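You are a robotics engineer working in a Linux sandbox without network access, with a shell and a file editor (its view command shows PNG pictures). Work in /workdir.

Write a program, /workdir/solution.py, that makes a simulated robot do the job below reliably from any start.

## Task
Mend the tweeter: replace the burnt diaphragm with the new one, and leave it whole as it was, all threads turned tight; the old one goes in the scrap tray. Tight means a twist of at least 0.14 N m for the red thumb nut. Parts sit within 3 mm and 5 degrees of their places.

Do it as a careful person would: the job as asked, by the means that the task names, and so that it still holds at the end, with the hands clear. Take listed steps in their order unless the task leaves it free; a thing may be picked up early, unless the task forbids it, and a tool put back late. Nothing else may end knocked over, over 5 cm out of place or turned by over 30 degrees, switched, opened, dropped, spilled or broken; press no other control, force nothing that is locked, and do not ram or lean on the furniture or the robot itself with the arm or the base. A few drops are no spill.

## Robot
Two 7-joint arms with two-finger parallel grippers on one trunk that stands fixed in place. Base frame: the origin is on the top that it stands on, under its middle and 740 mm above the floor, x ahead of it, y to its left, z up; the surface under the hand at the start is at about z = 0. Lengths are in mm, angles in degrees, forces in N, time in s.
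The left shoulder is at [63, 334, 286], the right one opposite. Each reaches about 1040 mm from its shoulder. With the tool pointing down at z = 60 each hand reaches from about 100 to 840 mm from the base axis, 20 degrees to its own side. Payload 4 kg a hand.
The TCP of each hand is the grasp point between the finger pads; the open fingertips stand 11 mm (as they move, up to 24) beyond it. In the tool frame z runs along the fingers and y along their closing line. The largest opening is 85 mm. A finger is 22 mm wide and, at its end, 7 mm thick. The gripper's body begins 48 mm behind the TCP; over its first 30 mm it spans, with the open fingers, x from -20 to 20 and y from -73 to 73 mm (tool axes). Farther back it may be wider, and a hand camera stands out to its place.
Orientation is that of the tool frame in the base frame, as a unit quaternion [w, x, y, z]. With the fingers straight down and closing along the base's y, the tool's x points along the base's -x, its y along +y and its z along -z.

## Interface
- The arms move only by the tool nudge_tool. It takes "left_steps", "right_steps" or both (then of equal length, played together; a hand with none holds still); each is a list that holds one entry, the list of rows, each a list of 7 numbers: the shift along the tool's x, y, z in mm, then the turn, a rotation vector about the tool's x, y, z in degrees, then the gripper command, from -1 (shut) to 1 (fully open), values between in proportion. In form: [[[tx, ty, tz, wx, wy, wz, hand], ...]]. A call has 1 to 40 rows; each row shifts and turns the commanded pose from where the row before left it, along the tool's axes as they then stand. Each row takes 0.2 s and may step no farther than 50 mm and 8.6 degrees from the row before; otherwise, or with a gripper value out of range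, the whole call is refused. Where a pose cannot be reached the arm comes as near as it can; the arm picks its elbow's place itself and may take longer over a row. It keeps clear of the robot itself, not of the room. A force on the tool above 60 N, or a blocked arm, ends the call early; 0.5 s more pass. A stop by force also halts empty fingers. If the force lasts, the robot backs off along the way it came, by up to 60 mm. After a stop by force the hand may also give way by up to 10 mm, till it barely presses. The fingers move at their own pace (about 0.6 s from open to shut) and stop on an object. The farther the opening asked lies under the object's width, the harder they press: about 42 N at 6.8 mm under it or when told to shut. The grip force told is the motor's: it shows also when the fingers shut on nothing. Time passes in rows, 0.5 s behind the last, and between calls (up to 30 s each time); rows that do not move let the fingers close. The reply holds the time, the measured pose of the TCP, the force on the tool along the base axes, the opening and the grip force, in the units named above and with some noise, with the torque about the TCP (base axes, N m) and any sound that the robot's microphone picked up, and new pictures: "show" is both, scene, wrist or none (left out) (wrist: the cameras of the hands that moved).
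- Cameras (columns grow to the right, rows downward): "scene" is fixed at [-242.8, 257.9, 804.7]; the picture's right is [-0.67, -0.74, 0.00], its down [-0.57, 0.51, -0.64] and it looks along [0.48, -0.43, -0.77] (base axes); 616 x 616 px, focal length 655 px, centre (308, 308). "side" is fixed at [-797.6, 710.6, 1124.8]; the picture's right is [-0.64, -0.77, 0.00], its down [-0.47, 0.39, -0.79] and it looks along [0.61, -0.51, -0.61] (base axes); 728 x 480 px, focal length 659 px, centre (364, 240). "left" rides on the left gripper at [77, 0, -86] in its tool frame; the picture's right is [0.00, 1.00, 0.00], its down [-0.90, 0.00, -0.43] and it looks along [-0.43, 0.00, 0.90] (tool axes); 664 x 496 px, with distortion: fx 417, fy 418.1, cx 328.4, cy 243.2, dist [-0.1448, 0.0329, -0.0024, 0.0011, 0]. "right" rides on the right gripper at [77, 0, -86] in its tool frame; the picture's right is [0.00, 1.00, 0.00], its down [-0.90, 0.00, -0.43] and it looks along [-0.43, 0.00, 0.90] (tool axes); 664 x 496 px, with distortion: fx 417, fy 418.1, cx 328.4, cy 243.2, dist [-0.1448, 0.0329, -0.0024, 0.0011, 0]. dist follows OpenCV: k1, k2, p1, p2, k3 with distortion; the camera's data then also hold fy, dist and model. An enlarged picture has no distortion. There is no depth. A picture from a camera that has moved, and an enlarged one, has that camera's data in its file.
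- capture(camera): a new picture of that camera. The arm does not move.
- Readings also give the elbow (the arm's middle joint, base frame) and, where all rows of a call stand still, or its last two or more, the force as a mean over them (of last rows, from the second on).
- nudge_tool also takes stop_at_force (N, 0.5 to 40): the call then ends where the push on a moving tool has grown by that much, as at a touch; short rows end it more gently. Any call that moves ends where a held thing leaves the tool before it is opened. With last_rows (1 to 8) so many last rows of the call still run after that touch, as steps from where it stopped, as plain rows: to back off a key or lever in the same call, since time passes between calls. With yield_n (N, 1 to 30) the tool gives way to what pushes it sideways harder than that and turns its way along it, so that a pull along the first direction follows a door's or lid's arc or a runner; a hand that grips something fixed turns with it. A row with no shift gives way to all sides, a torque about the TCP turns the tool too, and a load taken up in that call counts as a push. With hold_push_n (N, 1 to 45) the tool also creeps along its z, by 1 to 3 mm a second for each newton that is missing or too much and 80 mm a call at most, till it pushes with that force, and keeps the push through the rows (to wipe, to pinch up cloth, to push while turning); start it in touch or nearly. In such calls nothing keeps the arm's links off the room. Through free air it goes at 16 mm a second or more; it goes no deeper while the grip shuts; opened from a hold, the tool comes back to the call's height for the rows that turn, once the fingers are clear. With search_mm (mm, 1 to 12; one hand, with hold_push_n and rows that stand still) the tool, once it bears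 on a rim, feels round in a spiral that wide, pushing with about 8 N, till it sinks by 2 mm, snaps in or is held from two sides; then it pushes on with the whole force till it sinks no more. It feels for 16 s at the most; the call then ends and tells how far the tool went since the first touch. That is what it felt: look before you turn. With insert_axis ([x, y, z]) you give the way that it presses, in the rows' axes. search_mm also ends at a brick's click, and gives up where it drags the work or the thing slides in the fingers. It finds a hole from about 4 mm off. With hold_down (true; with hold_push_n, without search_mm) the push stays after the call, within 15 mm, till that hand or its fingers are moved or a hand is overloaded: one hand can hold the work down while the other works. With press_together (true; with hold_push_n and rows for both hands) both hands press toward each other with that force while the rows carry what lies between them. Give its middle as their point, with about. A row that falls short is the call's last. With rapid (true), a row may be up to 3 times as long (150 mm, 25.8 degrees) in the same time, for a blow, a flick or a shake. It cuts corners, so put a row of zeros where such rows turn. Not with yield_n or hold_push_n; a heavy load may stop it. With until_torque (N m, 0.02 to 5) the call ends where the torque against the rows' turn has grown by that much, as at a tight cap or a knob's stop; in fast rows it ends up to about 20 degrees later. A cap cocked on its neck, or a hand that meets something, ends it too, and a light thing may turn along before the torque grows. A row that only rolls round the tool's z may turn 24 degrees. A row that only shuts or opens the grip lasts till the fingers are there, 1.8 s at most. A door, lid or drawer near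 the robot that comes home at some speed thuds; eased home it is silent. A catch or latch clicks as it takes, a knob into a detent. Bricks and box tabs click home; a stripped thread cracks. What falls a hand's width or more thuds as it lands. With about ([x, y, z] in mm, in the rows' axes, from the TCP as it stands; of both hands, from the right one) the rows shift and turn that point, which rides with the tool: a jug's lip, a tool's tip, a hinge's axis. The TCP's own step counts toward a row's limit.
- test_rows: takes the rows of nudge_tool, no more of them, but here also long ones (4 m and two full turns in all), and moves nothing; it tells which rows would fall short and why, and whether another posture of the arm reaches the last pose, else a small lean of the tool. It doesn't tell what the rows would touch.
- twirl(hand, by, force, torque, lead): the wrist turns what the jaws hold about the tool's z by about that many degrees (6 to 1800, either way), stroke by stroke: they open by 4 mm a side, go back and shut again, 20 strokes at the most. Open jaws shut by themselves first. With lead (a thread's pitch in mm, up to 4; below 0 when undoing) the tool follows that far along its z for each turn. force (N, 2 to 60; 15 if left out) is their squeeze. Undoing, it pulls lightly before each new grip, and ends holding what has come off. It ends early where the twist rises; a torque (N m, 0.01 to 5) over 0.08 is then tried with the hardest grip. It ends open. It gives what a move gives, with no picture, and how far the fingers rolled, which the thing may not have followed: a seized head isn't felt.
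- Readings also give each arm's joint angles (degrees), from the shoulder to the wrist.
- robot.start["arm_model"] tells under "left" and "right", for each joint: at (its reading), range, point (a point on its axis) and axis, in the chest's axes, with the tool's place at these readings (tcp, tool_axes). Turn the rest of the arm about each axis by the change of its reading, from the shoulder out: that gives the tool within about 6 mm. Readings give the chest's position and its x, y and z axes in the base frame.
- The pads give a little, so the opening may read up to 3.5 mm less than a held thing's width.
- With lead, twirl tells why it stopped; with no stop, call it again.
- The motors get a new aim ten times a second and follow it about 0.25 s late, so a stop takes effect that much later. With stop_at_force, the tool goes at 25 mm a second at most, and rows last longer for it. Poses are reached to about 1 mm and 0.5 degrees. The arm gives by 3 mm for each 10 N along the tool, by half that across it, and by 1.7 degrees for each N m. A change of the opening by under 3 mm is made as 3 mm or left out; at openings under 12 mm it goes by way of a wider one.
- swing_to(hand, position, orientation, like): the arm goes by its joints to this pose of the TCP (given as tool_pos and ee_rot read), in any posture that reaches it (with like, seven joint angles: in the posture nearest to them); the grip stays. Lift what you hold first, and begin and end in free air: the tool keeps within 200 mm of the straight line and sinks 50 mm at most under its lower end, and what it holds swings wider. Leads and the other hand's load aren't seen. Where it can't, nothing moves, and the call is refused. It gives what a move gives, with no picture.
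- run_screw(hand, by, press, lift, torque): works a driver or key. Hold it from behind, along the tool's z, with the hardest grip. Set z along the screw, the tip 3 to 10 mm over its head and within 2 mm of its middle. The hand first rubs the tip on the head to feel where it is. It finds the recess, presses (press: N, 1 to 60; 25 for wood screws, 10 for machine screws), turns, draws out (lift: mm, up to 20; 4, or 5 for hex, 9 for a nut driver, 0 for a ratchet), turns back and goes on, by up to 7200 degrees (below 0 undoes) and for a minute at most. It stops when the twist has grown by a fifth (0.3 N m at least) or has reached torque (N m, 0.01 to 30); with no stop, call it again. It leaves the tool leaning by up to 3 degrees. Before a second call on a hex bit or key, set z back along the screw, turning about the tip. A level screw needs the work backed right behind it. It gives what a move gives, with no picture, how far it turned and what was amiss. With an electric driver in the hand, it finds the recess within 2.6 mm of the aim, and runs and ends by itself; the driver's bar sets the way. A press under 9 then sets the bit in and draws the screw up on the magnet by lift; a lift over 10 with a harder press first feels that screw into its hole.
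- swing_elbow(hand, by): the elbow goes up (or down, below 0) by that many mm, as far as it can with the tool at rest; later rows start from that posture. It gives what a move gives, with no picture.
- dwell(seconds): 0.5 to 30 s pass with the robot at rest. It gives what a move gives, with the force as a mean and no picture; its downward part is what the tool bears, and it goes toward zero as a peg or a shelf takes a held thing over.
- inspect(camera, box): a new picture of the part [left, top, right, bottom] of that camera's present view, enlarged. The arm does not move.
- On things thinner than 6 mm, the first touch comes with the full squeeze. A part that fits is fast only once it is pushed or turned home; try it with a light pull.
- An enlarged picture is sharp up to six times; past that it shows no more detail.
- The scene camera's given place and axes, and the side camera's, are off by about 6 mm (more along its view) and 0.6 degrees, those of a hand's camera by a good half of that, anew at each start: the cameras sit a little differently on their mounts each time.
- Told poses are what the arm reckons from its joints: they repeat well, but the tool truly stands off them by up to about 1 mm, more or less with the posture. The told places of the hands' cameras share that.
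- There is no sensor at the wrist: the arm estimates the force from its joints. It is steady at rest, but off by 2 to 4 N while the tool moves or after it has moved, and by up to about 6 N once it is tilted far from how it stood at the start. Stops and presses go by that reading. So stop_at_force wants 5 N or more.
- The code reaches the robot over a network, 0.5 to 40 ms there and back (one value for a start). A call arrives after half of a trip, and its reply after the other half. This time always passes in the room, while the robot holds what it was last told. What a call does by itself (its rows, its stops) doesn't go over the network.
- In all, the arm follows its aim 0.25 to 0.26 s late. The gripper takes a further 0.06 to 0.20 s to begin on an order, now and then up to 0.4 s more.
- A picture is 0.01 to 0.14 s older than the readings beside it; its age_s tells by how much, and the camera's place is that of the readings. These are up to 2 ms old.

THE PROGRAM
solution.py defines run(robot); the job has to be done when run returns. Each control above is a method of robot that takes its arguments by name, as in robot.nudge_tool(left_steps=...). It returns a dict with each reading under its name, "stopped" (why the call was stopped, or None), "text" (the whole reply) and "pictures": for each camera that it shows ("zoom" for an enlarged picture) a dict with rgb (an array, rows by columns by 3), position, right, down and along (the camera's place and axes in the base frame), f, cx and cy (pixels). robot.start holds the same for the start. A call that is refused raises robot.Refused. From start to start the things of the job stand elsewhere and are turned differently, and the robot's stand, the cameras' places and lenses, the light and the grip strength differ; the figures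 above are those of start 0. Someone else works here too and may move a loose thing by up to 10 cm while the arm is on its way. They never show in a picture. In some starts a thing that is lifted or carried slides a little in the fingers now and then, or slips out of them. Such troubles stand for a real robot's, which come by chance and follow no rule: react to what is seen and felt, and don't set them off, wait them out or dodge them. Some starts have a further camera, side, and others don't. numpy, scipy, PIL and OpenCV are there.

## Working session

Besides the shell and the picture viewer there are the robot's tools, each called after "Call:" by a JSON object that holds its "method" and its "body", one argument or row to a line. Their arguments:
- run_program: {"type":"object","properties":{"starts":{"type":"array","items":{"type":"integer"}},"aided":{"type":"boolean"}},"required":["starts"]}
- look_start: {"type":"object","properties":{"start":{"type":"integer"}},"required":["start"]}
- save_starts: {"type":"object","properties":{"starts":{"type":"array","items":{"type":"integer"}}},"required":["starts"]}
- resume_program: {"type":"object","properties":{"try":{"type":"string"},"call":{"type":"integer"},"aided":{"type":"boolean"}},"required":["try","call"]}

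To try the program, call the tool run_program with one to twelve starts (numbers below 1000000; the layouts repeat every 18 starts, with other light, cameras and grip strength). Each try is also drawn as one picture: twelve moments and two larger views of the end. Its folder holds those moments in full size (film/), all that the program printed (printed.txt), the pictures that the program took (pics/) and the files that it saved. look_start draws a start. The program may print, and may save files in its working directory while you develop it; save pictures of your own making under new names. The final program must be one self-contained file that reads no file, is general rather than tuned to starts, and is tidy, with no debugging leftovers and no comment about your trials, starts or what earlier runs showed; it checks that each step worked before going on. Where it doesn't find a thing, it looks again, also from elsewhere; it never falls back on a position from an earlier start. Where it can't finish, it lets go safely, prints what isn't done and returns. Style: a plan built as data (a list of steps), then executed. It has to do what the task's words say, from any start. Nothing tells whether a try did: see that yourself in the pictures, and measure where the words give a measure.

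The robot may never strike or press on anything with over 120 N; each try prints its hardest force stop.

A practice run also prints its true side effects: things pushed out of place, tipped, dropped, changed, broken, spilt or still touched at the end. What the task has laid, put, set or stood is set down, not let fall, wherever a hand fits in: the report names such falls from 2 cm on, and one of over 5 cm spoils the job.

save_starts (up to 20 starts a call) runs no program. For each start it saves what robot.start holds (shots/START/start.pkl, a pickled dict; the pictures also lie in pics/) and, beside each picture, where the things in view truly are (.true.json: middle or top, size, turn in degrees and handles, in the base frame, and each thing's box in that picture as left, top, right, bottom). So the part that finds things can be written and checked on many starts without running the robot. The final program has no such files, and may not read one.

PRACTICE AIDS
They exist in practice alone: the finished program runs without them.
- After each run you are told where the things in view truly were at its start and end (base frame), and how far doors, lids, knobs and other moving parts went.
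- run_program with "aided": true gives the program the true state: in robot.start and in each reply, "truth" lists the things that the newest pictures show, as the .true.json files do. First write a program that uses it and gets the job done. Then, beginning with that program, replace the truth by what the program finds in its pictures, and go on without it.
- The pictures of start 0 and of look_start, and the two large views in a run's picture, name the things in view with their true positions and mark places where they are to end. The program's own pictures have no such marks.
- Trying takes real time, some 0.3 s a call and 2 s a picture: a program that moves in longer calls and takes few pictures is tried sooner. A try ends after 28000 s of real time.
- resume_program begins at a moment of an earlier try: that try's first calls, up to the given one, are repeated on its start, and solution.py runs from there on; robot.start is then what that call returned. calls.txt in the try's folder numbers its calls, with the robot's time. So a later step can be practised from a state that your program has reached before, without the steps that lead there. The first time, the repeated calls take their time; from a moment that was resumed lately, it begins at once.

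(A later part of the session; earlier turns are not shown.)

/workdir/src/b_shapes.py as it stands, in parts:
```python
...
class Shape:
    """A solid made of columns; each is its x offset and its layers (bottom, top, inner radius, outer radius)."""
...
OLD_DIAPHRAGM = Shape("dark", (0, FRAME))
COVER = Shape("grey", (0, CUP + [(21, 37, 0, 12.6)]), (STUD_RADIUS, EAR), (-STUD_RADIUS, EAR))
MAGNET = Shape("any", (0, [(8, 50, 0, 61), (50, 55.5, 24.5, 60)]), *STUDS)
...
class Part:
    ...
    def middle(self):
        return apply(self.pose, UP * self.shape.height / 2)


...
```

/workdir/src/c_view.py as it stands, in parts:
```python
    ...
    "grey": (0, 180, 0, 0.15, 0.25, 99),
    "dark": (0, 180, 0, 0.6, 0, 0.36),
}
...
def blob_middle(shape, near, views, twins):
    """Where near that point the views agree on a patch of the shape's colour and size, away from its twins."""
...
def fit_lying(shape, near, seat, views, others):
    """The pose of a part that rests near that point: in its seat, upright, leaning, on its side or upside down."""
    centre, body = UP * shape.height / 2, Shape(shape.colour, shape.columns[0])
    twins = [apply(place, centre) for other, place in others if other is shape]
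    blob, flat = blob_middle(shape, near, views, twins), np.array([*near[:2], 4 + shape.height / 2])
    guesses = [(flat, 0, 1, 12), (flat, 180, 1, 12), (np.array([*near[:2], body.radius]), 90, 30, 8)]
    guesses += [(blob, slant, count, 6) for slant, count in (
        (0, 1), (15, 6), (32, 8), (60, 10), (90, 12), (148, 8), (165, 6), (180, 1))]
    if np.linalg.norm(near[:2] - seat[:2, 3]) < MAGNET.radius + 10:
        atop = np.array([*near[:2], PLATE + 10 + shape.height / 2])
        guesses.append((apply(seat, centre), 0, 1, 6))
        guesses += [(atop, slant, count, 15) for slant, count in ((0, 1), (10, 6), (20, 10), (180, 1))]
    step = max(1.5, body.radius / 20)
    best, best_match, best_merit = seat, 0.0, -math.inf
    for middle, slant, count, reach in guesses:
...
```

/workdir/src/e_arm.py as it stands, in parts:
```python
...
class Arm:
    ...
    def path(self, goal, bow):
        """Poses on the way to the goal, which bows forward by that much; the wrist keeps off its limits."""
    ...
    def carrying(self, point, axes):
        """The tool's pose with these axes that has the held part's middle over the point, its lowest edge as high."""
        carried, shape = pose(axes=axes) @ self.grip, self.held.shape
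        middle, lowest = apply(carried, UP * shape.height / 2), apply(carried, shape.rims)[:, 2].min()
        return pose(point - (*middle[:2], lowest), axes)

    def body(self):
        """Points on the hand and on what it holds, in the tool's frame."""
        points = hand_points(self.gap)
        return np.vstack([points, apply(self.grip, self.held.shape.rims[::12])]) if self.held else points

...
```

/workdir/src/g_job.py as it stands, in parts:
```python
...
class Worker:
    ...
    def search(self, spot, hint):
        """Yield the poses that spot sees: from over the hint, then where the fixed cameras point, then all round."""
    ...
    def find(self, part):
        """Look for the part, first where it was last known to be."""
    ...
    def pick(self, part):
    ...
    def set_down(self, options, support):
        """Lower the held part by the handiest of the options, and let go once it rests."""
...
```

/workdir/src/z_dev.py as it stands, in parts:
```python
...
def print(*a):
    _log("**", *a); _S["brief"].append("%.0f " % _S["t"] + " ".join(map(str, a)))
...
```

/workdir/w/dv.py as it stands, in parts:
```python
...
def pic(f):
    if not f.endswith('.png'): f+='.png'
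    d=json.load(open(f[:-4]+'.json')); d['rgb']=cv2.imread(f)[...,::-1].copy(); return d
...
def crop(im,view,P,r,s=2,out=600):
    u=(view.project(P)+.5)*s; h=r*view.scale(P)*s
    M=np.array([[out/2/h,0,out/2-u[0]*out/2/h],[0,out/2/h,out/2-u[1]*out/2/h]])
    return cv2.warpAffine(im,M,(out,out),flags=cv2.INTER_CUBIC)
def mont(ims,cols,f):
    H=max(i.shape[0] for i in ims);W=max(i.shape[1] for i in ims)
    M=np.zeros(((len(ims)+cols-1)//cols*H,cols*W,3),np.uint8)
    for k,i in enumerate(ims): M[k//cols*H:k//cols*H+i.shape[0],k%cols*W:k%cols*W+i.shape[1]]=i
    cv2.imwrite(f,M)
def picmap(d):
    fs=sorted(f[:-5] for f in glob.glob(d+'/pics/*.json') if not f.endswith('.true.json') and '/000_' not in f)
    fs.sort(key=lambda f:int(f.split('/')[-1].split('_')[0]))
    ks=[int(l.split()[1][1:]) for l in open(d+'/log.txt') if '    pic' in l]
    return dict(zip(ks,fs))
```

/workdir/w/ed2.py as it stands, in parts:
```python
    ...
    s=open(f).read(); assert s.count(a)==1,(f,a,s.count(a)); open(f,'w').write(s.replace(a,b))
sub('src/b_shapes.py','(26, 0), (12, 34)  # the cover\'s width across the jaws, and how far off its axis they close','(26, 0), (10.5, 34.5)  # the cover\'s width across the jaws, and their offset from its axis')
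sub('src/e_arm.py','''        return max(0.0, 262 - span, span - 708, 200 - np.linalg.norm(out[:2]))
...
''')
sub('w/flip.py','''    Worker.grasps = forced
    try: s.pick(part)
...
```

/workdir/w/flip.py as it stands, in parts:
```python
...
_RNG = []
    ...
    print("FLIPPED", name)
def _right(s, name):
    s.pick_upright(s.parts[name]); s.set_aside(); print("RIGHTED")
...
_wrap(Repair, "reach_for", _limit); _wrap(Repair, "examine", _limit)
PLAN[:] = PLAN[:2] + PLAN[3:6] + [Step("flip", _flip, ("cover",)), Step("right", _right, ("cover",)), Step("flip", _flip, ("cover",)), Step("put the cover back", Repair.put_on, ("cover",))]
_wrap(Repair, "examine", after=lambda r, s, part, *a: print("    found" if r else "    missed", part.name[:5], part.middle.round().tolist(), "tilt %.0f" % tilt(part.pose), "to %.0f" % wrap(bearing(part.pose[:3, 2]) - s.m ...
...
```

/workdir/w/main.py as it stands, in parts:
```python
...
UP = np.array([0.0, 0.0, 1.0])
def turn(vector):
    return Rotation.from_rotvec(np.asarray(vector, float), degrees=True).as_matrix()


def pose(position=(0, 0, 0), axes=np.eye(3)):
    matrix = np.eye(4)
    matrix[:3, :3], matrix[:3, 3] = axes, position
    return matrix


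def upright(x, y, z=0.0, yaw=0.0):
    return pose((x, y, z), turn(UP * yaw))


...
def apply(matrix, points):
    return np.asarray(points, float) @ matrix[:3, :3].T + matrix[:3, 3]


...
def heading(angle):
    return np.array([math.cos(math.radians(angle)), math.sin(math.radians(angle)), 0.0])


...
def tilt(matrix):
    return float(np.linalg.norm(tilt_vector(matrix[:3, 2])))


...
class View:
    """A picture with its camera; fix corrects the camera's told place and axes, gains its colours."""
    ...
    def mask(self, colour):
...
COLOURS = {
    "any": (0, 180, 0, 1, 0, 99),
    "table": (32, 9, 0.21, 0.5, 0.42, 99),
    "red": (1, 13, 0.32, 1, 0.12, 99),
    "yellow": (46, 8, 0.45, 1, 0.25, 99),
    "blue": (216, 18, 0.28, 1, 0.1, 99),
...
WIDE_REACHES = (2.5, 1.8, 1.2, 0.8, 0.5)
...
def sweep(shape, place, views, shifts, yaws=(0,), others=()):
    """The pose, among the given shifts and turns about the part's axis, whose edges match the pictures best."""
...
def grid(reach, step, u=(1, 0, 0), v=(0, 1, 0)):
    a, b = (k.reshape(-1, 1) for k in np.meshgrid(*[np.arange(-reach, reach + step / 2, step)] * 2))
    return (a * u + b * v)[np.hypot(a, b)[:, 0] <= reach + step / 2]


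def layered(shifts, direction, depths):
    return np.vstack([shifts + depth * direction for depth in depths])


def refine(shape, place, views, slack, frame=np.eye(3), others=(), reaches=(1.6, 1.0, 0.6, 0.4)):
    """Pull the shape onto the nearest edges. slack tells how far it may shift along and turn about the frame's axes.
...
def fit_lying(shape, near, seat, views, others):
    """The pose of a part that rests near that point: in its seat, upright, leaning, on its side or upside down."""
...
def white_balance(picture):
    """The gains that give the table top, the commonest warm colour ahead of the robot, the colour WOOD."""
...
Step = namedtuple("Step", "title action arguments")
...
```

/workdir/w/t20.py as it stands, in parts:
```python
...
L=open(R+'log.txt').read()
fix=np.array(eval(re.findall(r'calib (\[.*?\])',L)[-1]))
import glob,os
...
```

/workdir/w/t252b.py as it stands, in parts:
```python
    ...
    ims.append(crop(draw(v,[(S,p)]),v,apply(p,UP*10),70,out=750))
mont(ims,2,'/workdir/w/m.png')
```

```bash
cd /workdir; echo 89; awk '$1>262 && $1<279' runs/030_start89/log.txt | grep -v "spot_\|test " | cut -c1-170; echo 91; awk '$1>305 && $1<315' runs/030_start91/log.txt | grep -v "spot_\|test " | cut -c1-170; echo 90; awk '$1>284 && $1<333' runs/030_start90/log.txt | grep -v "spot_" | awk '!/test/ || n++<4' | cut -c1-250; echo 93; awk '$1>366 && $1<570' runs/030_start93/log.txt | grep "lying\|TRUE\|refine\|approach\|let_go" | cut -c1-170
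```

```text
89
 262.5 #138     nudge r 11 [455.8, -79.5, 93.4] F [-1.3, 0.4, 0.6] g 25.7 38.9 q [4, 45, -46, 98, 39, 54, -34]  
 262.5 #138   approach right [456.3 -79.8  51.2] twist -0 lean 0
 264.6 #139     nudge r 8 [455.7, -79.8, 58.7] F [-1.3, 1.7, 0.0] g 25.7 38.8 q [5, 48, -44, 100, 43, 50, -36]  
 266.5 #140     nudge r 9 [456.1, -79.5, 51.3] F [-0.8, 2.0, 0.8] g 25.7 38.3 q [6, 49, -43, 100, 43, 48, -37] TOUCH 
 266.5 #140   lower 0.10
 266.5 #140   let_go cover [455.83, -79.7, 0.1] yaw 122.3 tilt 0.0
 267.4 #141     nudge r 1 [456.1, -79.4, 51.4] F [-1.0, 1.8, 3.0] g 37.9 0.1 q [6, 49, -43, 100, 43, 48, -37]  
 268.7 #142     nudge r 4 [455.9, -79.6, 96.1] F [-0.8, 1.6, 1.4] g 37.9 0.0 q [4, 45, -46, 98, 39, 54, -33]  
 268.7 #142  >measure cover [455.83, -79.7, 0.0] yaw 122.3 tilt 0.0
 268.7 #143     pic inspect {'camera': 'right', 'box': [68, 53, 572, 431]}
 268.7 #143   refine COVER [455.69, -78.95, 0.0] yaw 122.4 tilt 0.0 match 0.69
 268.7 #143       TRUE tweeter cover [456.0, -80.0, 19.0] -57.0 0 [0.0, 38.0]
 268.7 #143 ** 6. flip
 268.7 #143  >reach_for cover
 268.7 #143   arm_to_take right usual right [72, 19]
 274.2 #145     nudge r 16 [452.5, -89.6, 90.5] F [-3.6, 2.3, 0.2] g 42.0 0.0 q [-28, 56, -36, 131, 67, -31, 14]  
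 274.2 #145   approach right [452.3 -89.5  46.1] twist 41 lean 58
 276.4 #146     nudge r 8 [452.7, -87.7, 64.6] F [-1.2, 2.1, 1.5] g 42.0 0.0 q [-26, 59, -33, 130, 65, -32, 18] TOUCH 
 276.4 #146 **   the fingers met something on their way to the cover
 277.3 #147     nudge r 1 [452.5, -88.0, 65.7] F [-1.0, 4.2, 2.1] g 52.1 0.1 q [-26, 59, -33, 130, 66, -32, 18]  
 278.4 #148     nudge r 3 [451.6, -89.8, 109.0] F [-0.6, 2.6, 0.6] g 52.1 0.1 q [-30, 53, -39, 131, 70, -28, 9]  
 278.4 #148  >find cover
 278.4 #148  >examine cover [455.69, -78.95, 0.0] yaw 122.4 tilt 0.0
91
 311.0 #163     nudge l 25 [413.6, -304.8, 91.5] F [0.1, -1.0, -1.4] g 42.5 0.0 q [13, 80, -66, 82, 32, 15, 49]  
 311.0 #163   approach left [ 413.6 -304.2   46.1] twist -41 lean 58
 313.2 #164     nudge l 8 [413.4, -304.5, 56.1] F [0.1, -1.1, 3.2] g 42.5 0.1 q [13, 83, -65, 81, 33, 13, 51]  
 314.4 #165     nudge l 3 [413.4, -304.8, 55.6] F [0.4, -3.0, 0.8] g 42.5 0.0 q [14, 83, -64, 81, 33, 13, 50] TOUCH 
 314.4 #165 **   the fingers met something on their way to the cover
90
 284.6 #148     nudge l 1 [310.5, -131.6, 46.0] F [1.2, 2.4, -1.4] g 25.6 31.0 q [2, 83, -60, 133, -5, -47, 82]  
 285.5 #149     nudge l 2 [310.5, -131.1, 55.9] F [0.3, 2.3, -3.3] g 25.6 31.0 q [2, 81, -61, 133, -6, -47, 82]  
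 285.5 #149     spots cover margin 34 0 []
 285.5 #149 **     spots cover margin 24 12 [[321.0, -143.0]]
 295.0 #151     nudge l 26 [305.5, -167.8, 91.2] F [-2.1, 2.1, -2.7] g 25.6 31.4 q [81, 82, 2, 23, 35, 117, 44]  
 295.0 #151   approach left [ 305.8 -168.2   60.4] twist -57 lean 57
 295.8 #152     nudge l 1 [304.9, -168.7, 67.3] F [-3.7, 1.6, -0.8] g 25.6 31.0 q [81, 84, 2, 21, 35, 116, 44]  
 297.2 #153     nudge l 3 [303.2, -171.3, 66.8] F [-1.4, 1.9, 0.0] g 60.0 0.1 q [82, 85, 2, 19, 35, 117, 44]  ['left hand out of reach, approached as far as the arm can: row 2 (row 2: joint 6 at its end (1 is at the shoulder); short by 24.0 mm and 0.
 297.2 #154     test left hand would fall short: row 1 (row 1: the arm would meet the other arm; short by 10.0 mm and 0.0 degrees; another posture of the arm reaches the last pose)
 297.2 #155     test left hand would fall short: row 1 (row 1: the arm would meet the other arm; short by 10.0 mm and 0.0 degrees; another posture of the arm reaches the last pose)
 297.2 #156     test left hand would fall short: row 1 (row 1: the arm would meet the other arm; short by 10.0 mm and 0.0 degrees; another posture of the arm reaches the last pose)
 297.2 #156 ** FLIPPED cover
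 297.2 #156 ** 7. right
 297.2 #156  >pick_upright cover
 297.2 #156  >reach_for cover
 297.2 #156  >find cover
 297.2 #156  >examine cover [328.8, -128.74, 75.27] yaw -9.4 tilt 112.9
 297.2 #157     test left hand would fall short: row 1 (row 1: the arm would meet the other arm; short by 10.0 mm and 0.0 degrees; another posture of the arm reaches the last pose)
 297.2 #220     pic capture {'camera': 'scene'}
 297.2 #221     pic capture {'camera': 'side'}
 326.3 #549     nudge l 40 [303.1, -171.5, 72.4] F [-1.6, 1.2, -0.8] g 85.2 0.1 q [82, 84, 2, 20, 35, 117, 44]  ['left hand out of reach, approached as far as the arm can: row 1 (row 1: the arm would meet the other arm; short by 10.0 mm and 0.0 degre
 326.3 #549 **   the left arm did not get there: out of reach
 327.0 #550     nudge l 1 [303.1, -171.5, 72.4] F [-1.6, 1.1, -0.8] g 85.2 0.1 q [82, 84, 2, 20, 35, 117, 44]  
 327.8 #551     nudge l 3 [303.2, -171.5, 72.5] F [-1.5, 1.1, -0.7] g 85.2 0.1 q [82, 84, 2, 20, 35, 117, 44]  ['left hand out of reach, approached as far as the arm can: row 1 (row 1: the arm would meet the other arm; short by 15.0 mm and 0.0 degree
 327.8 #551 **   the left arm did not get there: out of reach
 328.5 #552     nudge l 1 [303.1, -171.5, 72.4] F [-1.7, 1.1, -0.6] g 85.2 0.1 q [82, 84, 2, 20, 35, 117, 44]  
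 329.2 #553     nudge l 3 [303.2, -171.5, 72.4] F [-1.6, 1.1, -0.8] g 85.2 0.1 q [82, 84, 2, 20, 35, 117, 44]  ['left hand out of reach, approached as far as the arm can: row 1 (row 1: the arm would meet the other arm; short by 15.0 mm and 0.0 degree
 329.2 #553 **   the left arm did not get there: out of reach
 329.9 #554     nudge l 1 [303.1, -171.5, 72.4] F [-1.6, 1.2, -0.8] g 85.2 0.1 q [82, 84, 2, 20, 35, 117, 44]  
 330.6 #555     nudge l 3 [303.2, -171.5, 72.4] F [-1.5, 1.1, -0.5] g 85.2 0.1 q [82, 84, 2, 20, 35, 117, 44]  ['left hand out of reach, approached as far as the arm can: row 1 (row 1: the arm would meet the other arm; short by 15.0 mm and 0.0 degree
 330.6 #555 **   the left arm did not get there: out of reach
 331.3 #556     nudge l 1 [303.1, -171.5, 72.4] F [-1.5, 1.2, -0.7] g 85.2 0.1 q [82, 84, 2, 20, 35, 117, 44]  
 332.0 #557     nudge l 3 [303.2, -171.5, 72.4] F [-1.6, 1.2, -0.5] g 85.2 0.1 q [82, 84, 2, 20, 35, 117, 44]  ['left hand out of reach, approached as far as the arm can: row 1 (row 1: the arm would meet the other arm; short by 15.0 mm and 0.0 degree
 332.0 #557 **   the left arm did not get there: out of reach
 332.0 #557  >pick_upright cover
 332.0 #557  >reach_for cover
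 332.0 #557  >find cover
 332.0 #557  >examine cover [328.8, -128.74, 75.27] yaw -9.4 tilt 112.9
 332.0 #621     pic capture {'camera': 'scene'}
 332.0 #622     pic capture {'camera': 'side'}
93
 373.8 #179   approach right [ 518.3 -330.3   47.3] twist -39 lean 58
 377.5 #181   let_go cover [549.67, -311.36, 40.72] yaw -93.3 tilt 89.8
 385.6 #186   approach right [ 580.4 -323.5  164.1] twist 0 lean 0
 389.7 #189   approach right [ 560.7 -339.2  164.1] twist -98 lean 0
 389.7 #190   lying COVER from [ 564.  -323.1    8. ] [552.57, -311.77, 41.98] yaw 84.7 tilt 88.9 match 0.26
 389.7 #190       TRUE tweeter cover [565.0, -324.0, 40.0] -128.0 90 [-25.0, 105.0]
 411.6 #192   approach right [ 500.1 -324.6  328. ] twist 0 lean 25
 414.8 #195   approach right [ 586.4 -311.1  164.1] twist 0 lean 0
 418.8 #198   approach right [ 567.  -327.2  164.1] twist -98 lean 0
 418.8 #199   lying COVER from [ 570. -311.    8.] [548.58, -312.03, 38.67] yaw 76.1 tilt 90.7 match 0.25
 418.8 #199       TRUE tweeter cover [565.0, -324.0, 40.0] -128.0 90 [-25.0, 105.0]
 441.9 #201   approach right [ 612.9 -166.   164.1] twist 0 lean 0
 446.0 #204   approach right [ 598.2 -186.4  164.1] twist -98 lean 0
 446.0 #205   lying COVER from [ 597. -170.    8.] [591.97, -134.95, 50.6] yaw -3.4 tilt 91.1 match 0.08
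 446.0 #205       TRUE tweeter cover [565.0, -324.0, 40.0] -128.0 90 [-25.0, 105.0]
 468.8 #207   approach right [ 654.6 -101.8  164.1] twist 0 lean 0
 472.9 #210   approach right [631.1 -92.6 164.1] twist 98 lean 0
 472.9 #211   lying COVER from [ 639. -107.    8.] [626.48, -80.82, 49.31] yaw 2.9 tilt 86.1 match 0.11
 472.9 #211       TRUE tweeter cover [565.0, -324.0, 40.0] -128.0 90 [-25.0, 105.0]
 494.3 #213   approach right [ 432.9 -210.6  219.6] twist 0 lean 0
 498.3 #216   approach right [ 418.5 -231.4  219.6] twist -98 lean 0
 498.3 #217   lying COVER from [ 417.  -215.    63.5] [426.18, -198.44, 63.16] yaw 0.1 tilt 2.0 match 0.24
 498.3 #217       TRUE tweeter cover [565.0, -324.0, 40.0] -128.0 90 [-25.0, 105.0]
 527.8 #221   approach right [ 470.2 -311.6  328. ] twist 0 lean 25
 531.1 #224   approach right [ 589.4 -311.1  164.1] twist 0 lean 0
 535.1 #227   approach right [ 570.2 -294.8  164.1] twist 98 lean 0
 535.1 #228   lying COVER from [ 573. -311.    8.] [550.08, -312.1, 39.02] yaw 84.3 tilt 90.0 match 0.47
 535.1 #228       TRUE tweeter cover [565.0, -324.0, 40.0] -128.0 90 [-25.0, 105.0]
 560.6 #230   approach right [ 585.7 -339.6   50.5] twist -37 lean 28
 560.6 #231   refine COVER [549.49, -311.51, 39.03] yaw -95.4 tilt 90.0 match 0.36
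 560.6 #231       TRUE tweeter cover [565.0, -324.0, 40.0] -128.0 90 [-25.0, 105.0]
 564.1 #233   approach right [ 581.2 -323.9  164.1] twist 0 lean 0
 568.1 #236   approach right [ 561.4 -339.5  164.1] twist -98 lean 0
 568.1 #237   lying COVER from [ 564.7 -323.4    8. ] [550.13, -312.39, 38.87] yaw 84.1 tilt 89.7 match 0.47
 568.1 #237       TRUE tweeter cover [565.0, -324.0, 40.0] -128.0 90 [-25.0, 105.0]
```

```bash
cd /workdir; cat > w/t93.py <<'E'
from dv import *
import re
d='/workdir/runs/030_start93'
pm=picmap(d); L=open(d+'/log.txt').read().split('\n')
fix=np.array(eval(re.findall(r'calib (\[.*?\])',''.join(L))[-1]))
first=[pm[k] for k in sorted(pm) if pm[k].endswith('right')][0]
g=white_balance(pic(first))
ks=sorted(pm); print(fix,[(k,pm[k][-9:]) for k in ks if 180<k<240])
ims=[]
for k in (187,190,228,231):
    v=View(pic(pm[k]),fix,g); P=np.array([565,-324,40.])
    im=cv2.resize(np.ascontiguousarray(v.picture['rgb'][...,::-1]),None,fx=2,fy=2)
    ims.append(crop(im,v,P,75,out=420))
    m=np.repeat(np.uint8(v.mask('grey')*255)[...,None],3,2)
    ims.append(crop(cv2.resize(m,None,fx=2,fy=2),v,P,75,out=420))
mont(ims,4,'/workdir/w/m.png')
E
cd w; python3 t93.py
```

```text
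[-1.32 -1.23 -0.8  -0.09  0.37  0.02] [(187, '/223_zoom'), (190, '/226_zoom'), (193, '230_right'), (196, '/233_zoom'), (199, '/236_zoom'), (202, '/240_zoom'), (205, '/243_zoom'), (208, '/247_zoom'), (211, '/250_zoom'), (214, '/254_zoom'), (217, '/257_zoom'), (218, '258_scene'), (219, '/259_side'), (222, '262_right'), (225, '/265_zoom'), (228, '/268_zoom'), (231, '/272_zoom'), (234, '/275_zoom'), (237, '/278_zoom')]
```

View /workdir/w/m.png

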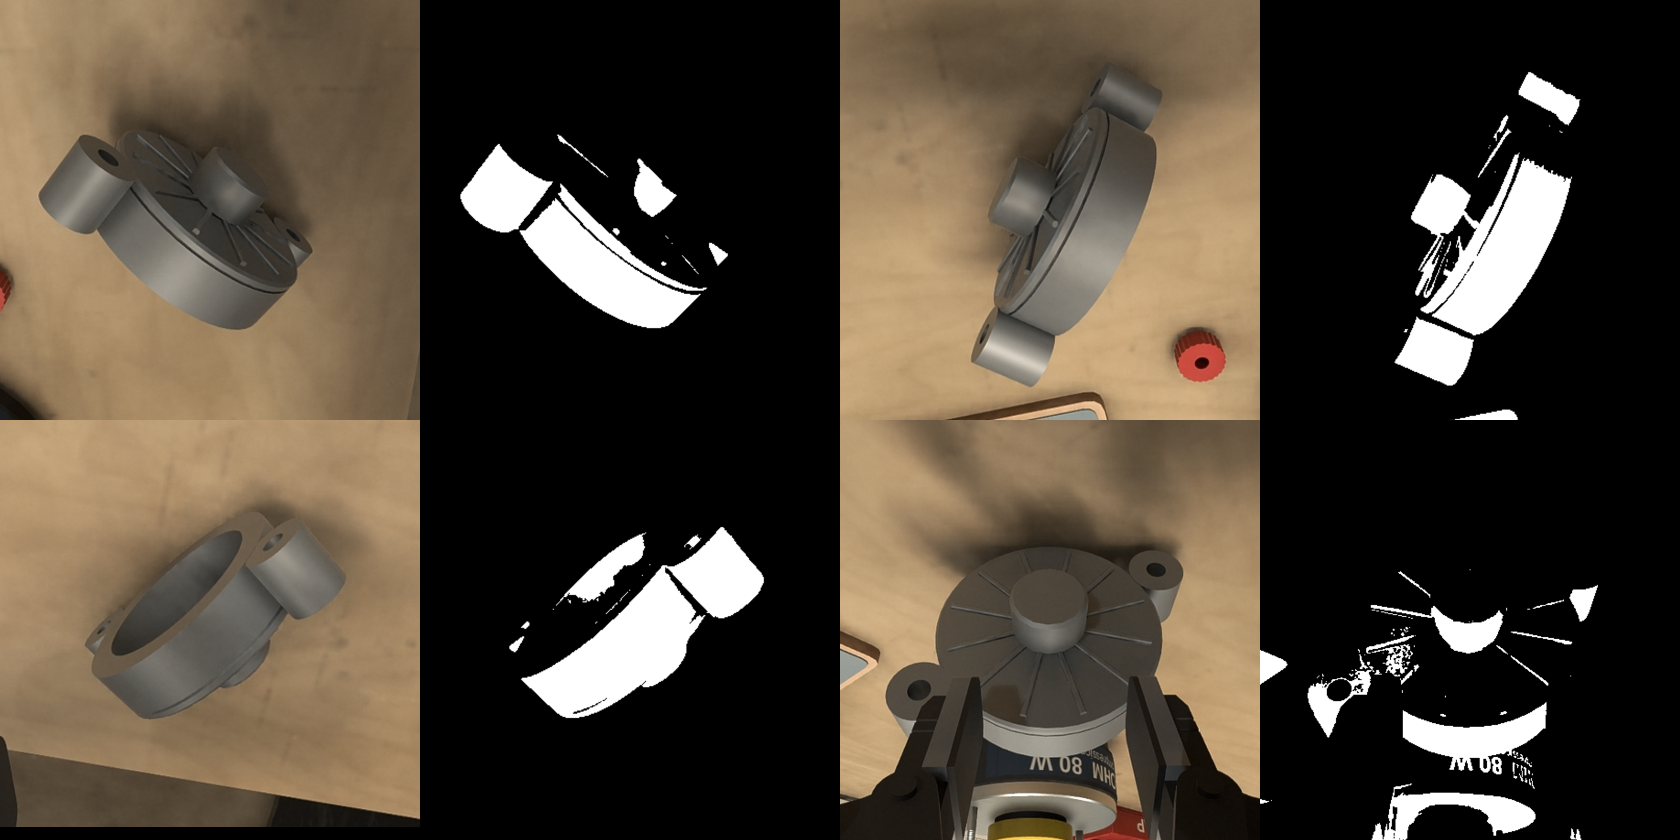

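```bash
cd /workdir; nproc; cat > w/t94.py <<'E'
from dv import *
import re, main, multiprocessing as mp
cv2.setNumThreads(1)
cases=[]
for d in sorted(glob.glob('/workdir/runs/030_start*'))+['/workdir/runs/029_start87']+sorted(glob.glob('/workdir/runs/02[456]_start*')):
    if not os.path.exists(d+'/log.txt'): continue
    L=open(d+'/log.txt').read().split('\n')
    if not any('lying COVER' in l for l in L): continue
    pm=picmap(d); fixes={}; side=None; pics=[]; n0=0
    for i,l in enumerate(L):
        m=re.search(r"#(\d+)\s+pic \w+ \{'camera': '(\w+)'",l)
        if m and m[2] in('left','right'): side=m[2]; pics.append((int(m[1]),side,'capture' in l))
        m=re.search(r'calib (\[.*?\])',l)
        if m: fixes[side]=np.array(eval(m[1]))
        m=re.search(r'lying COVER from \[\s*(\S+)\s+(\S+)\s+(\S+?)\s*\] (\[.*?\]) yaw \S+ tilt (\S+) match (\S+)',l)
        if m:
            t=re.search(r'TRUE tweeter cover (\[.*?\]) (\S+) (\S+)',L[i+1]+L[i+2])
            if not t: continue
            if float(t[3])<3 and float(m[6])>0.5 and float(m[5])<3:
                n0+=1
                if n0>1: continue
            first=[k for k,s,c in pics if c and s==side][0]
            cases.append((d[-11:],[pm[k] for k,_,_ in pics[-2:]],fixes[side],pm[first],np.array([float(m[k]) for k in (1,2,3)]),eval(t[1]),float(t[3]),float(m[6])))
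VAR=[None,(0,180,0,0.24,0.12,0.5),(0,180,0,0.3,0.12,0.42)]
def job(c):
    name,fs,fix,first,near,true,tt,old=c
    g=white_balance(pic(first)); out=[]
    for v in VAR:
        COVER.colour='grey' if v is None else 'grey or dull'; main.COLOURS['dull']=v
        vs=[View(pic(f),fix,g) for f in fs]
        p,m=fit_lying(COVER,near,upright(-900,0,56),vs,[])
        out.append('%.2f e%3.0f t%3.0f'%(m,np.linalg.norm(apply(p,UP*19)-true),tilt(p)))
    return '%s off%4.0f tilt%4.0f old %.2f | '%(name,np.linalg.norm(near[:2]-true[:2]),tt,old)+' | '.join(out)
print(len(cases))
with mp.Pool(int(os.cpu_count())) as P:
    for r in P.imap(job,cases): print(r,flush=True)
E
cd w; OMP_NUM_THREADS=1 OPENBLAS_NUM_THREADS=1 timeout 560 python3 t94.py
```

```text
2
59
030_start85 off  18 tilt  90 old 0.58 | 0.58 e  1 t 90 | 0.62 e  1 t 90 | 0.63 e  1 t 90
030_start85 off   1 tilt   0 old 0.68 | 0.68 e  1 t  1 | 0.71 e  1 t  0 | 0.72 e  1 t  0
030_start85 off  75 tilt 180 old 0.06 | 0.07 e 54 t 60 | 0.06 e 70 t 90 | 0.06 e 70 t 90
030_start85 off   8 tilt 180 old 0.83 | 0.83 e  1 t180 | 0.85 e  1 t180 | 0.87 e  1 t180
030_start85 off   1 tilt  90 old 0.67 | 0.67 e  2 t 90 | 0.72 e  2 t 90 | 0.72 e  2 t 90
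030_start86 off   2 tilt   0 old 0.61 | 0.61 e  2 t  1 | 0.66 e  1 t  1 | 0.68 e  1 t  1
030_start88 off  35 tilt 180 old 0.80 | 0.81 e  1 t180 | 0.84 e  1 t180 | 0.85 e  1 t180
030_start88 off   2 tilt  90 old 0.76 | 0.76 e  1 t 90 | 0.78 e  1 t 90 | 0.78 e  1 t 90
030_start88 off   1 tilt   0 old 0.69 | 0.70 e  2 t  0 | 0.76 e  1 t  0 | 0.79 e  1 t  0
030_start88 off  36 tilt 180 old 0.61 | 0.61 e 16 t  0 | 0.66 e 16 t  0 | 0.67 e 16 t  0
030_start88 off   1 tilt 180 old 0.77 | 0.79 e  1 t180 | 0.83 e  1 t180 | 0.84 e  1 t180
030_start88 off   1 tilt  90 old 0.76 | 0.76 e  0 t 90 | 0.79 e  0 t 90 | 0.79 e  0 t 90
030_start89 off   1 tilt   0 old 0.61 | 0.61 e  1 t  0 | 0.66 e  1 t  0 | 0.68 e  1 t  0
030_start91 off   1 tilt   0 old 0.51 | 0.51 e  1 t  0 | 0.57 e  1 t  0 | 0.58 e  1 t  0
030_start92 off   1 tilt   0 old 0.66 | 0.66 e  2 t  0 | 0.71 e  2 t  0 | 0.71 e  2 t  0
030_start93 off  86 tilt 180 old 0.08 | 0.08 e 74 t  2 | 0.04 e 83 t 90 | 0.10 e 75 t 82
030_start93 off   4 tilt 180 old 0.77 | 0.77 e  1 t180 | 0.85 e  1 t180 | 0.87 e  1 t180
030_start93 off   1 tilt  90 old 0.26 | 0.20 e  5 t 89 | 0.77 e  1 t 90 | 0.77 e  1 t 90
030_start93 off  14 tilt  90 old 0.25 | 0.25 e  2 t 91 | 0.77 e  1 t 90 | 0.78 e  1 t 90
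030_start93 off 157 tilt  90 old 0.08 | 0.08 e173 t 91 | 0.09 e173 t 91 | 0.08 e173 t 91
```

```bash
cd /workdir; cat > w/ed3.py <<'E'
def sub(f,a,b):
    s=open(f).read(); assert s.count(a)==1,(f,a,s.count(a)); open(f,'w').write(s.replace(a,b))
sub('src/b_shapes.py','COVER = Shape("grey",','COVER = Shape("grey or shaded grey",')
sub('src/c_view.py','''    "dark": (''','''    "shaded grey": (0, 180, 0, 0.24, 0.12, 0.5),
    "dark": (''')
sub('src/c_view.py','''    blob, flat = blob_middle(shape, near, views, twins), np.array([*near[:2], 4 + shape.height / 2])
    guesses = [(flat, 0, 1, 12), (flat, 180, 1, 12), (np.array([*near[:2], body.radius]), 90, 30, 8)]
''','''    blob = blob_middle(shape, near, views, twins)
    guesses = [(np.array([*point[:2], 4 + centre[2]]), slant, 1, 12) for point in (near, blob) for slant in (0, 180)]
    guesses += [(np.array([*near[:2], body.radius]), 90, 30, 8)]
''')
s=open('w/t94.py').read()
s=s.replace("VAR=[None,(0,180,0,0.24,0.12,0.5),(0,180,0,0.3,0.12,0.42)]","VAR=[0]").replace("        COVER.colour='grey' if v is None else 'grey or dull'; main.COLOURS['dull']=v\n","").replace("print(len(cases))","cases=cases[9:10]+cases[20:]")
open('w/t95.py','w').write(s)
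E
python3 w/ed3.py; awk 'length > 120' src/[a-y]*.py; cd w; OMP_NUM_THREADS=1 OPENBLAS_NUM_THREADS=1 timeout 570 python3 t95.py
```

```text
030_start88 off  36 tilt 180 old 0.61 | 0.85 e  1 t180
030_start93 off 229 tilt  90 old 0.11 | 0.13 e234 t 89
030_start93 off 184 tilt  90 old 0.24 | 0.24 e210 t165
030_start93 off  15 tilt  90 old 0.47 | 0.78 e  1 t 90
030_start93 off   1 tilt  90 old 0.47 | 0.77 e  1 t 90
030_start93 off   1 tilt   0 old 0.64 | 0.71 e  1 t  1
030_start94 off   1 tilt   0 old 0.57 | 0.59 e  2 t  0
030_start95 off  62 tilt  90 old 0.20 | 0.20 e 42 t 63
030_start95 off   7 tilt  90 old 0.53 | 0.72 e  1 t 90
030_start95 off   1 tilt  90 old 0.55 | 0.71 e  1 t 90
030_start95 off   0 tilt   0 old 0.71 | 0.73 e  2 t  0
030_start95 off  72 tilt 180 old 0.04 | 0.04 e 56 t  1
030_start95 off   7 tilt 180 old 0.69 | 0.72 e  2 t180
030_start95 off   3 tilt  90 old 0.63 | 0.75 e  1 t 90
029_start87 off  93 tilt 180 old 0.08 | 0.09 e 66 t  2
029_start87 off   1 tilt 180 old 0.72 | 0.73 e  1 t180
029_start87 off   3 tilt  90 old 0.68 | 0.84 e  1 t 90
029_start87 off   1 tilt   0 old 0.64 | 0.71 e  1 t  1
029_start87 off  52 tilt 180 old 0.18 | 0.73 e  1 t180
029_start87 off   2 tilt 180 old 0.80 | 0.86 e  1 t180
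029_start87 off   7 tilt  90 old 0.64 | 0.83 e  1 t 90
024_start63 off   1 tilt   0 old 0.71 | 0.22 e 28 t  1
024_start63 off 142 tilt 149 old 0.25 | 0.25 e168 t  4
024_start63 off   4 tilt 149 old 0.21 | 0.20 e  6 t  3
024_start63 off 153 tilt 149 old 0.22 | 0.23 e168 t  1
024_start63 off 172 tilt 149 old 0.18 | 0.17 e173 t 91
024_start63 off 148 tilt 149 old 0.24 | 0.22 e163 t 91
024_start63 off   3 tilt 149 old 0.21 | 0.20 e 28 t 35
024_start63 off  23 tilt 149 old 0.83 | 0.85 e  1 t149
024_start69 off  12 tilt   0 old 0.67 | 0.66 e  1 t  0
024_start69 off  24 tilt  18 old 0.74 | 0.76 e  1 t 18
024_start72 off  31 tilt   0 old 0.67 | 0.74 e  1 t  1
025_start58 off   5 tilt  18 old 0.68 | 0.23 e 37 t 62
025_start76 off 138 tilt 180 old 0.20 | 0.24 e179 t  3
025_start76 off   5 tilt 180 old 0.82 | 0.85 e  1 t180
025_start77 off 156 tilt   6 old 0.17 | 0.20 e184 t 92
025_start77 off   4 tilt   6 old 0.71 | 0.73 e  2 t  6
025_start77 off   3 tilt   0 old 0.47 | 0.51 e  2 t  1
025_start78 off   1 tilt   0 old 0.73 | 0.23 e 31 t  2
026_start81 off  29 tilt   0 old 0.69 | 0.71 e  1 t  0
```

```bash
cd /workdir; for r in 024_start63 025_start58 025_start78; do grep -A1 "lying COVER" runs/$r/log.txt | head -2 | cut -c1-150; done; cat > w/t96.py <<'E'
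exec(open('t95.py').read().split('VAR=')[0])
cs=[c for c in cases if c[0]=='024_start63' and c[6]>140 and np.linalg.norm(c[4][:2]-c[5][:2])<30]
ims=[]
for name,fs,fix,first,near,true,tt,old in cs:
    g=white_balance(pic(first)); vs=[View(pic(f),fix,g) for f in fs]
    print(near,true,blob_middle(COVER,near,vs,[]))
    ims+=[cv2.resize(cv2.imread(f+'.png'),(480,360)) for f in fs]
    body=Shape(COVER.colour,COVER.columns[0]); centre=UP*18.5
    for d in range(0,360,45):
        axes=turn(heading(d)*149); shifts=layered(grid(16,2),UP,np.arange(-5,6)*2)
        place=sweep(body,pose(np.array([*near[:2],22.5])-axes@centre,axes),vs,shifts)
        place,m=refine(body,place,vs,(4,4,4,12,12,0),axes,(),WIDE_REACHES)
        print(d,round(m,2),round(tilt(place)),end='; ')
    print()
mont(ims,4,'/workdir/w/m.png')
E
cd w; python3 t96.py
```

```text
 335.9 #157   lying COVER from [196.5 -15.6  80. ] [196.05, -16.88, 55.82] yaw 83.1 tilt 1.1 match 0.71
 335.9 #157       TRUE tweeter cover [197.0, -17.0, 75.0] -97.0 0 [56.0, 94.0]
 621.6 #329   lying COVER from [224.9 -94.7  80. ] [225.02, -95.05, 68.65] yaw -35.5 tilt 17.4 match 0.68
 621.6 #329       TRUE tweeter cover [228.0, -91.0, 86.0] -36.0 18 [56.0, 117.0]
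 321.3 #155   lying COVER from [189.5 -60.1  80. ] [189.18, -60.47, 56.13] yaw -71.2 tilt 0.3 match 0.73
 321.3 #155       TRUE tweeter cover [190.0, -61.0, 75.0] -71.0 0 [56.0, 94.0]
[375.   1.   8.] [378.0, 4.0, 23.0] [399.   1.  36.]
0 0.18 148; 45 0.15 153; 90 0.18 151; 135 0.23 152; 180 0.87 149; 225 0.23 152; 270 0.2 147; 315 0.16 148; 
[375.   4.   8.] [378.0, 4.0, 23.0] [399.   0.  36.]
0 0.19 147; 45 0.13 153; 90 0.17 150; 135 0.24 152; 180 0.87 149; 225 0.21 150; 270 0.19 149; 315 0.16 150; 
[357.  -5.   8.] [378.0, 4.0, 23.0] [381.   1.  30.]
0 0.15 149; 45 0.11 148; 90 0.17 151; 135 0.21 151; 180 0.14 152; 225 0.23 154; 270 0.18 156; 315 0.18 149; 
```

View /workdir/w/m.png

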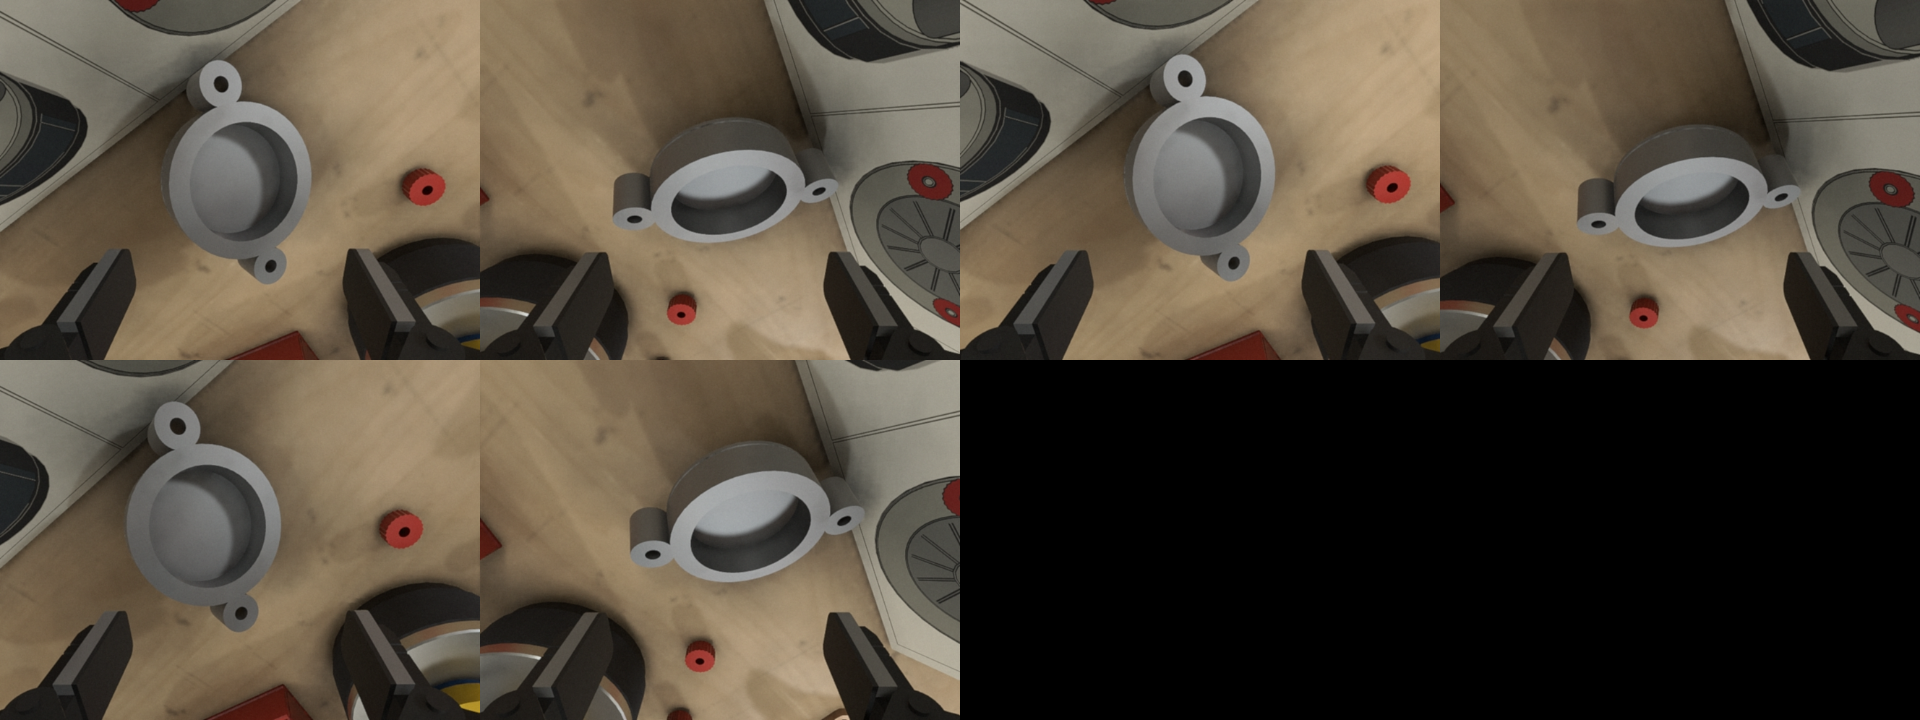

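```bash
cd /workdir; cat > w/ed4.py <<'E'
def sub(f,a,b):
    s=open(f).read(); assert s.count(a)==1,(f,a,s.count(a)); open(f,'w').write(s.replace(a,b))
sub('src/c_view.py','''    guesses += [(np.array([*near[:2], body.radius]), 90, 30, 8)]
''','''    guesses += [(np.array([*near[:2], body.radius]), 90, 30, 8), (np.array([*near[:2], 4 + centre[2]]), 149, 8, 8)]
''')
sub('w/flip.py','''def _right(s, name):''','''def _slant(s, name):
    part = s.parts[name]
    if part.lost: s.find(part)
    if tilt(part.pose) < 170: return
    s.pick(part); arm = s.arm
    ears, here, axes = part.pose[:3, 0], np.array([*part.middle[:2], 0]), arm.aim[:3, :3]
    s.set_down([(arm.carrying(here, turn(ears * a) @ axes), _RNG[0].uniform(0, 20)) for a in (30.5, -30.5)], 0)
    print("SLANTED")
def _right(s, name):''')
sub('w/flip.py','''Step("flip", _flip, ("cover",)), Step("right", _right, ("cover",)), Step("flip", _flip, ("cover",)), ''','''Step("flip", _flip, ("cover",)), Step("slant", _slant, ("cover",)), Step("right", _right, ("cover",)), Step("flip", _flip, ("cover",)), Step("slant", _slant, ("cover",)), ''')
E
python3 w/ed4.py; w/build w/flip.py; awk 'length > 120' src/[a-y]*.py
```

```text
1911 solution.py
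```

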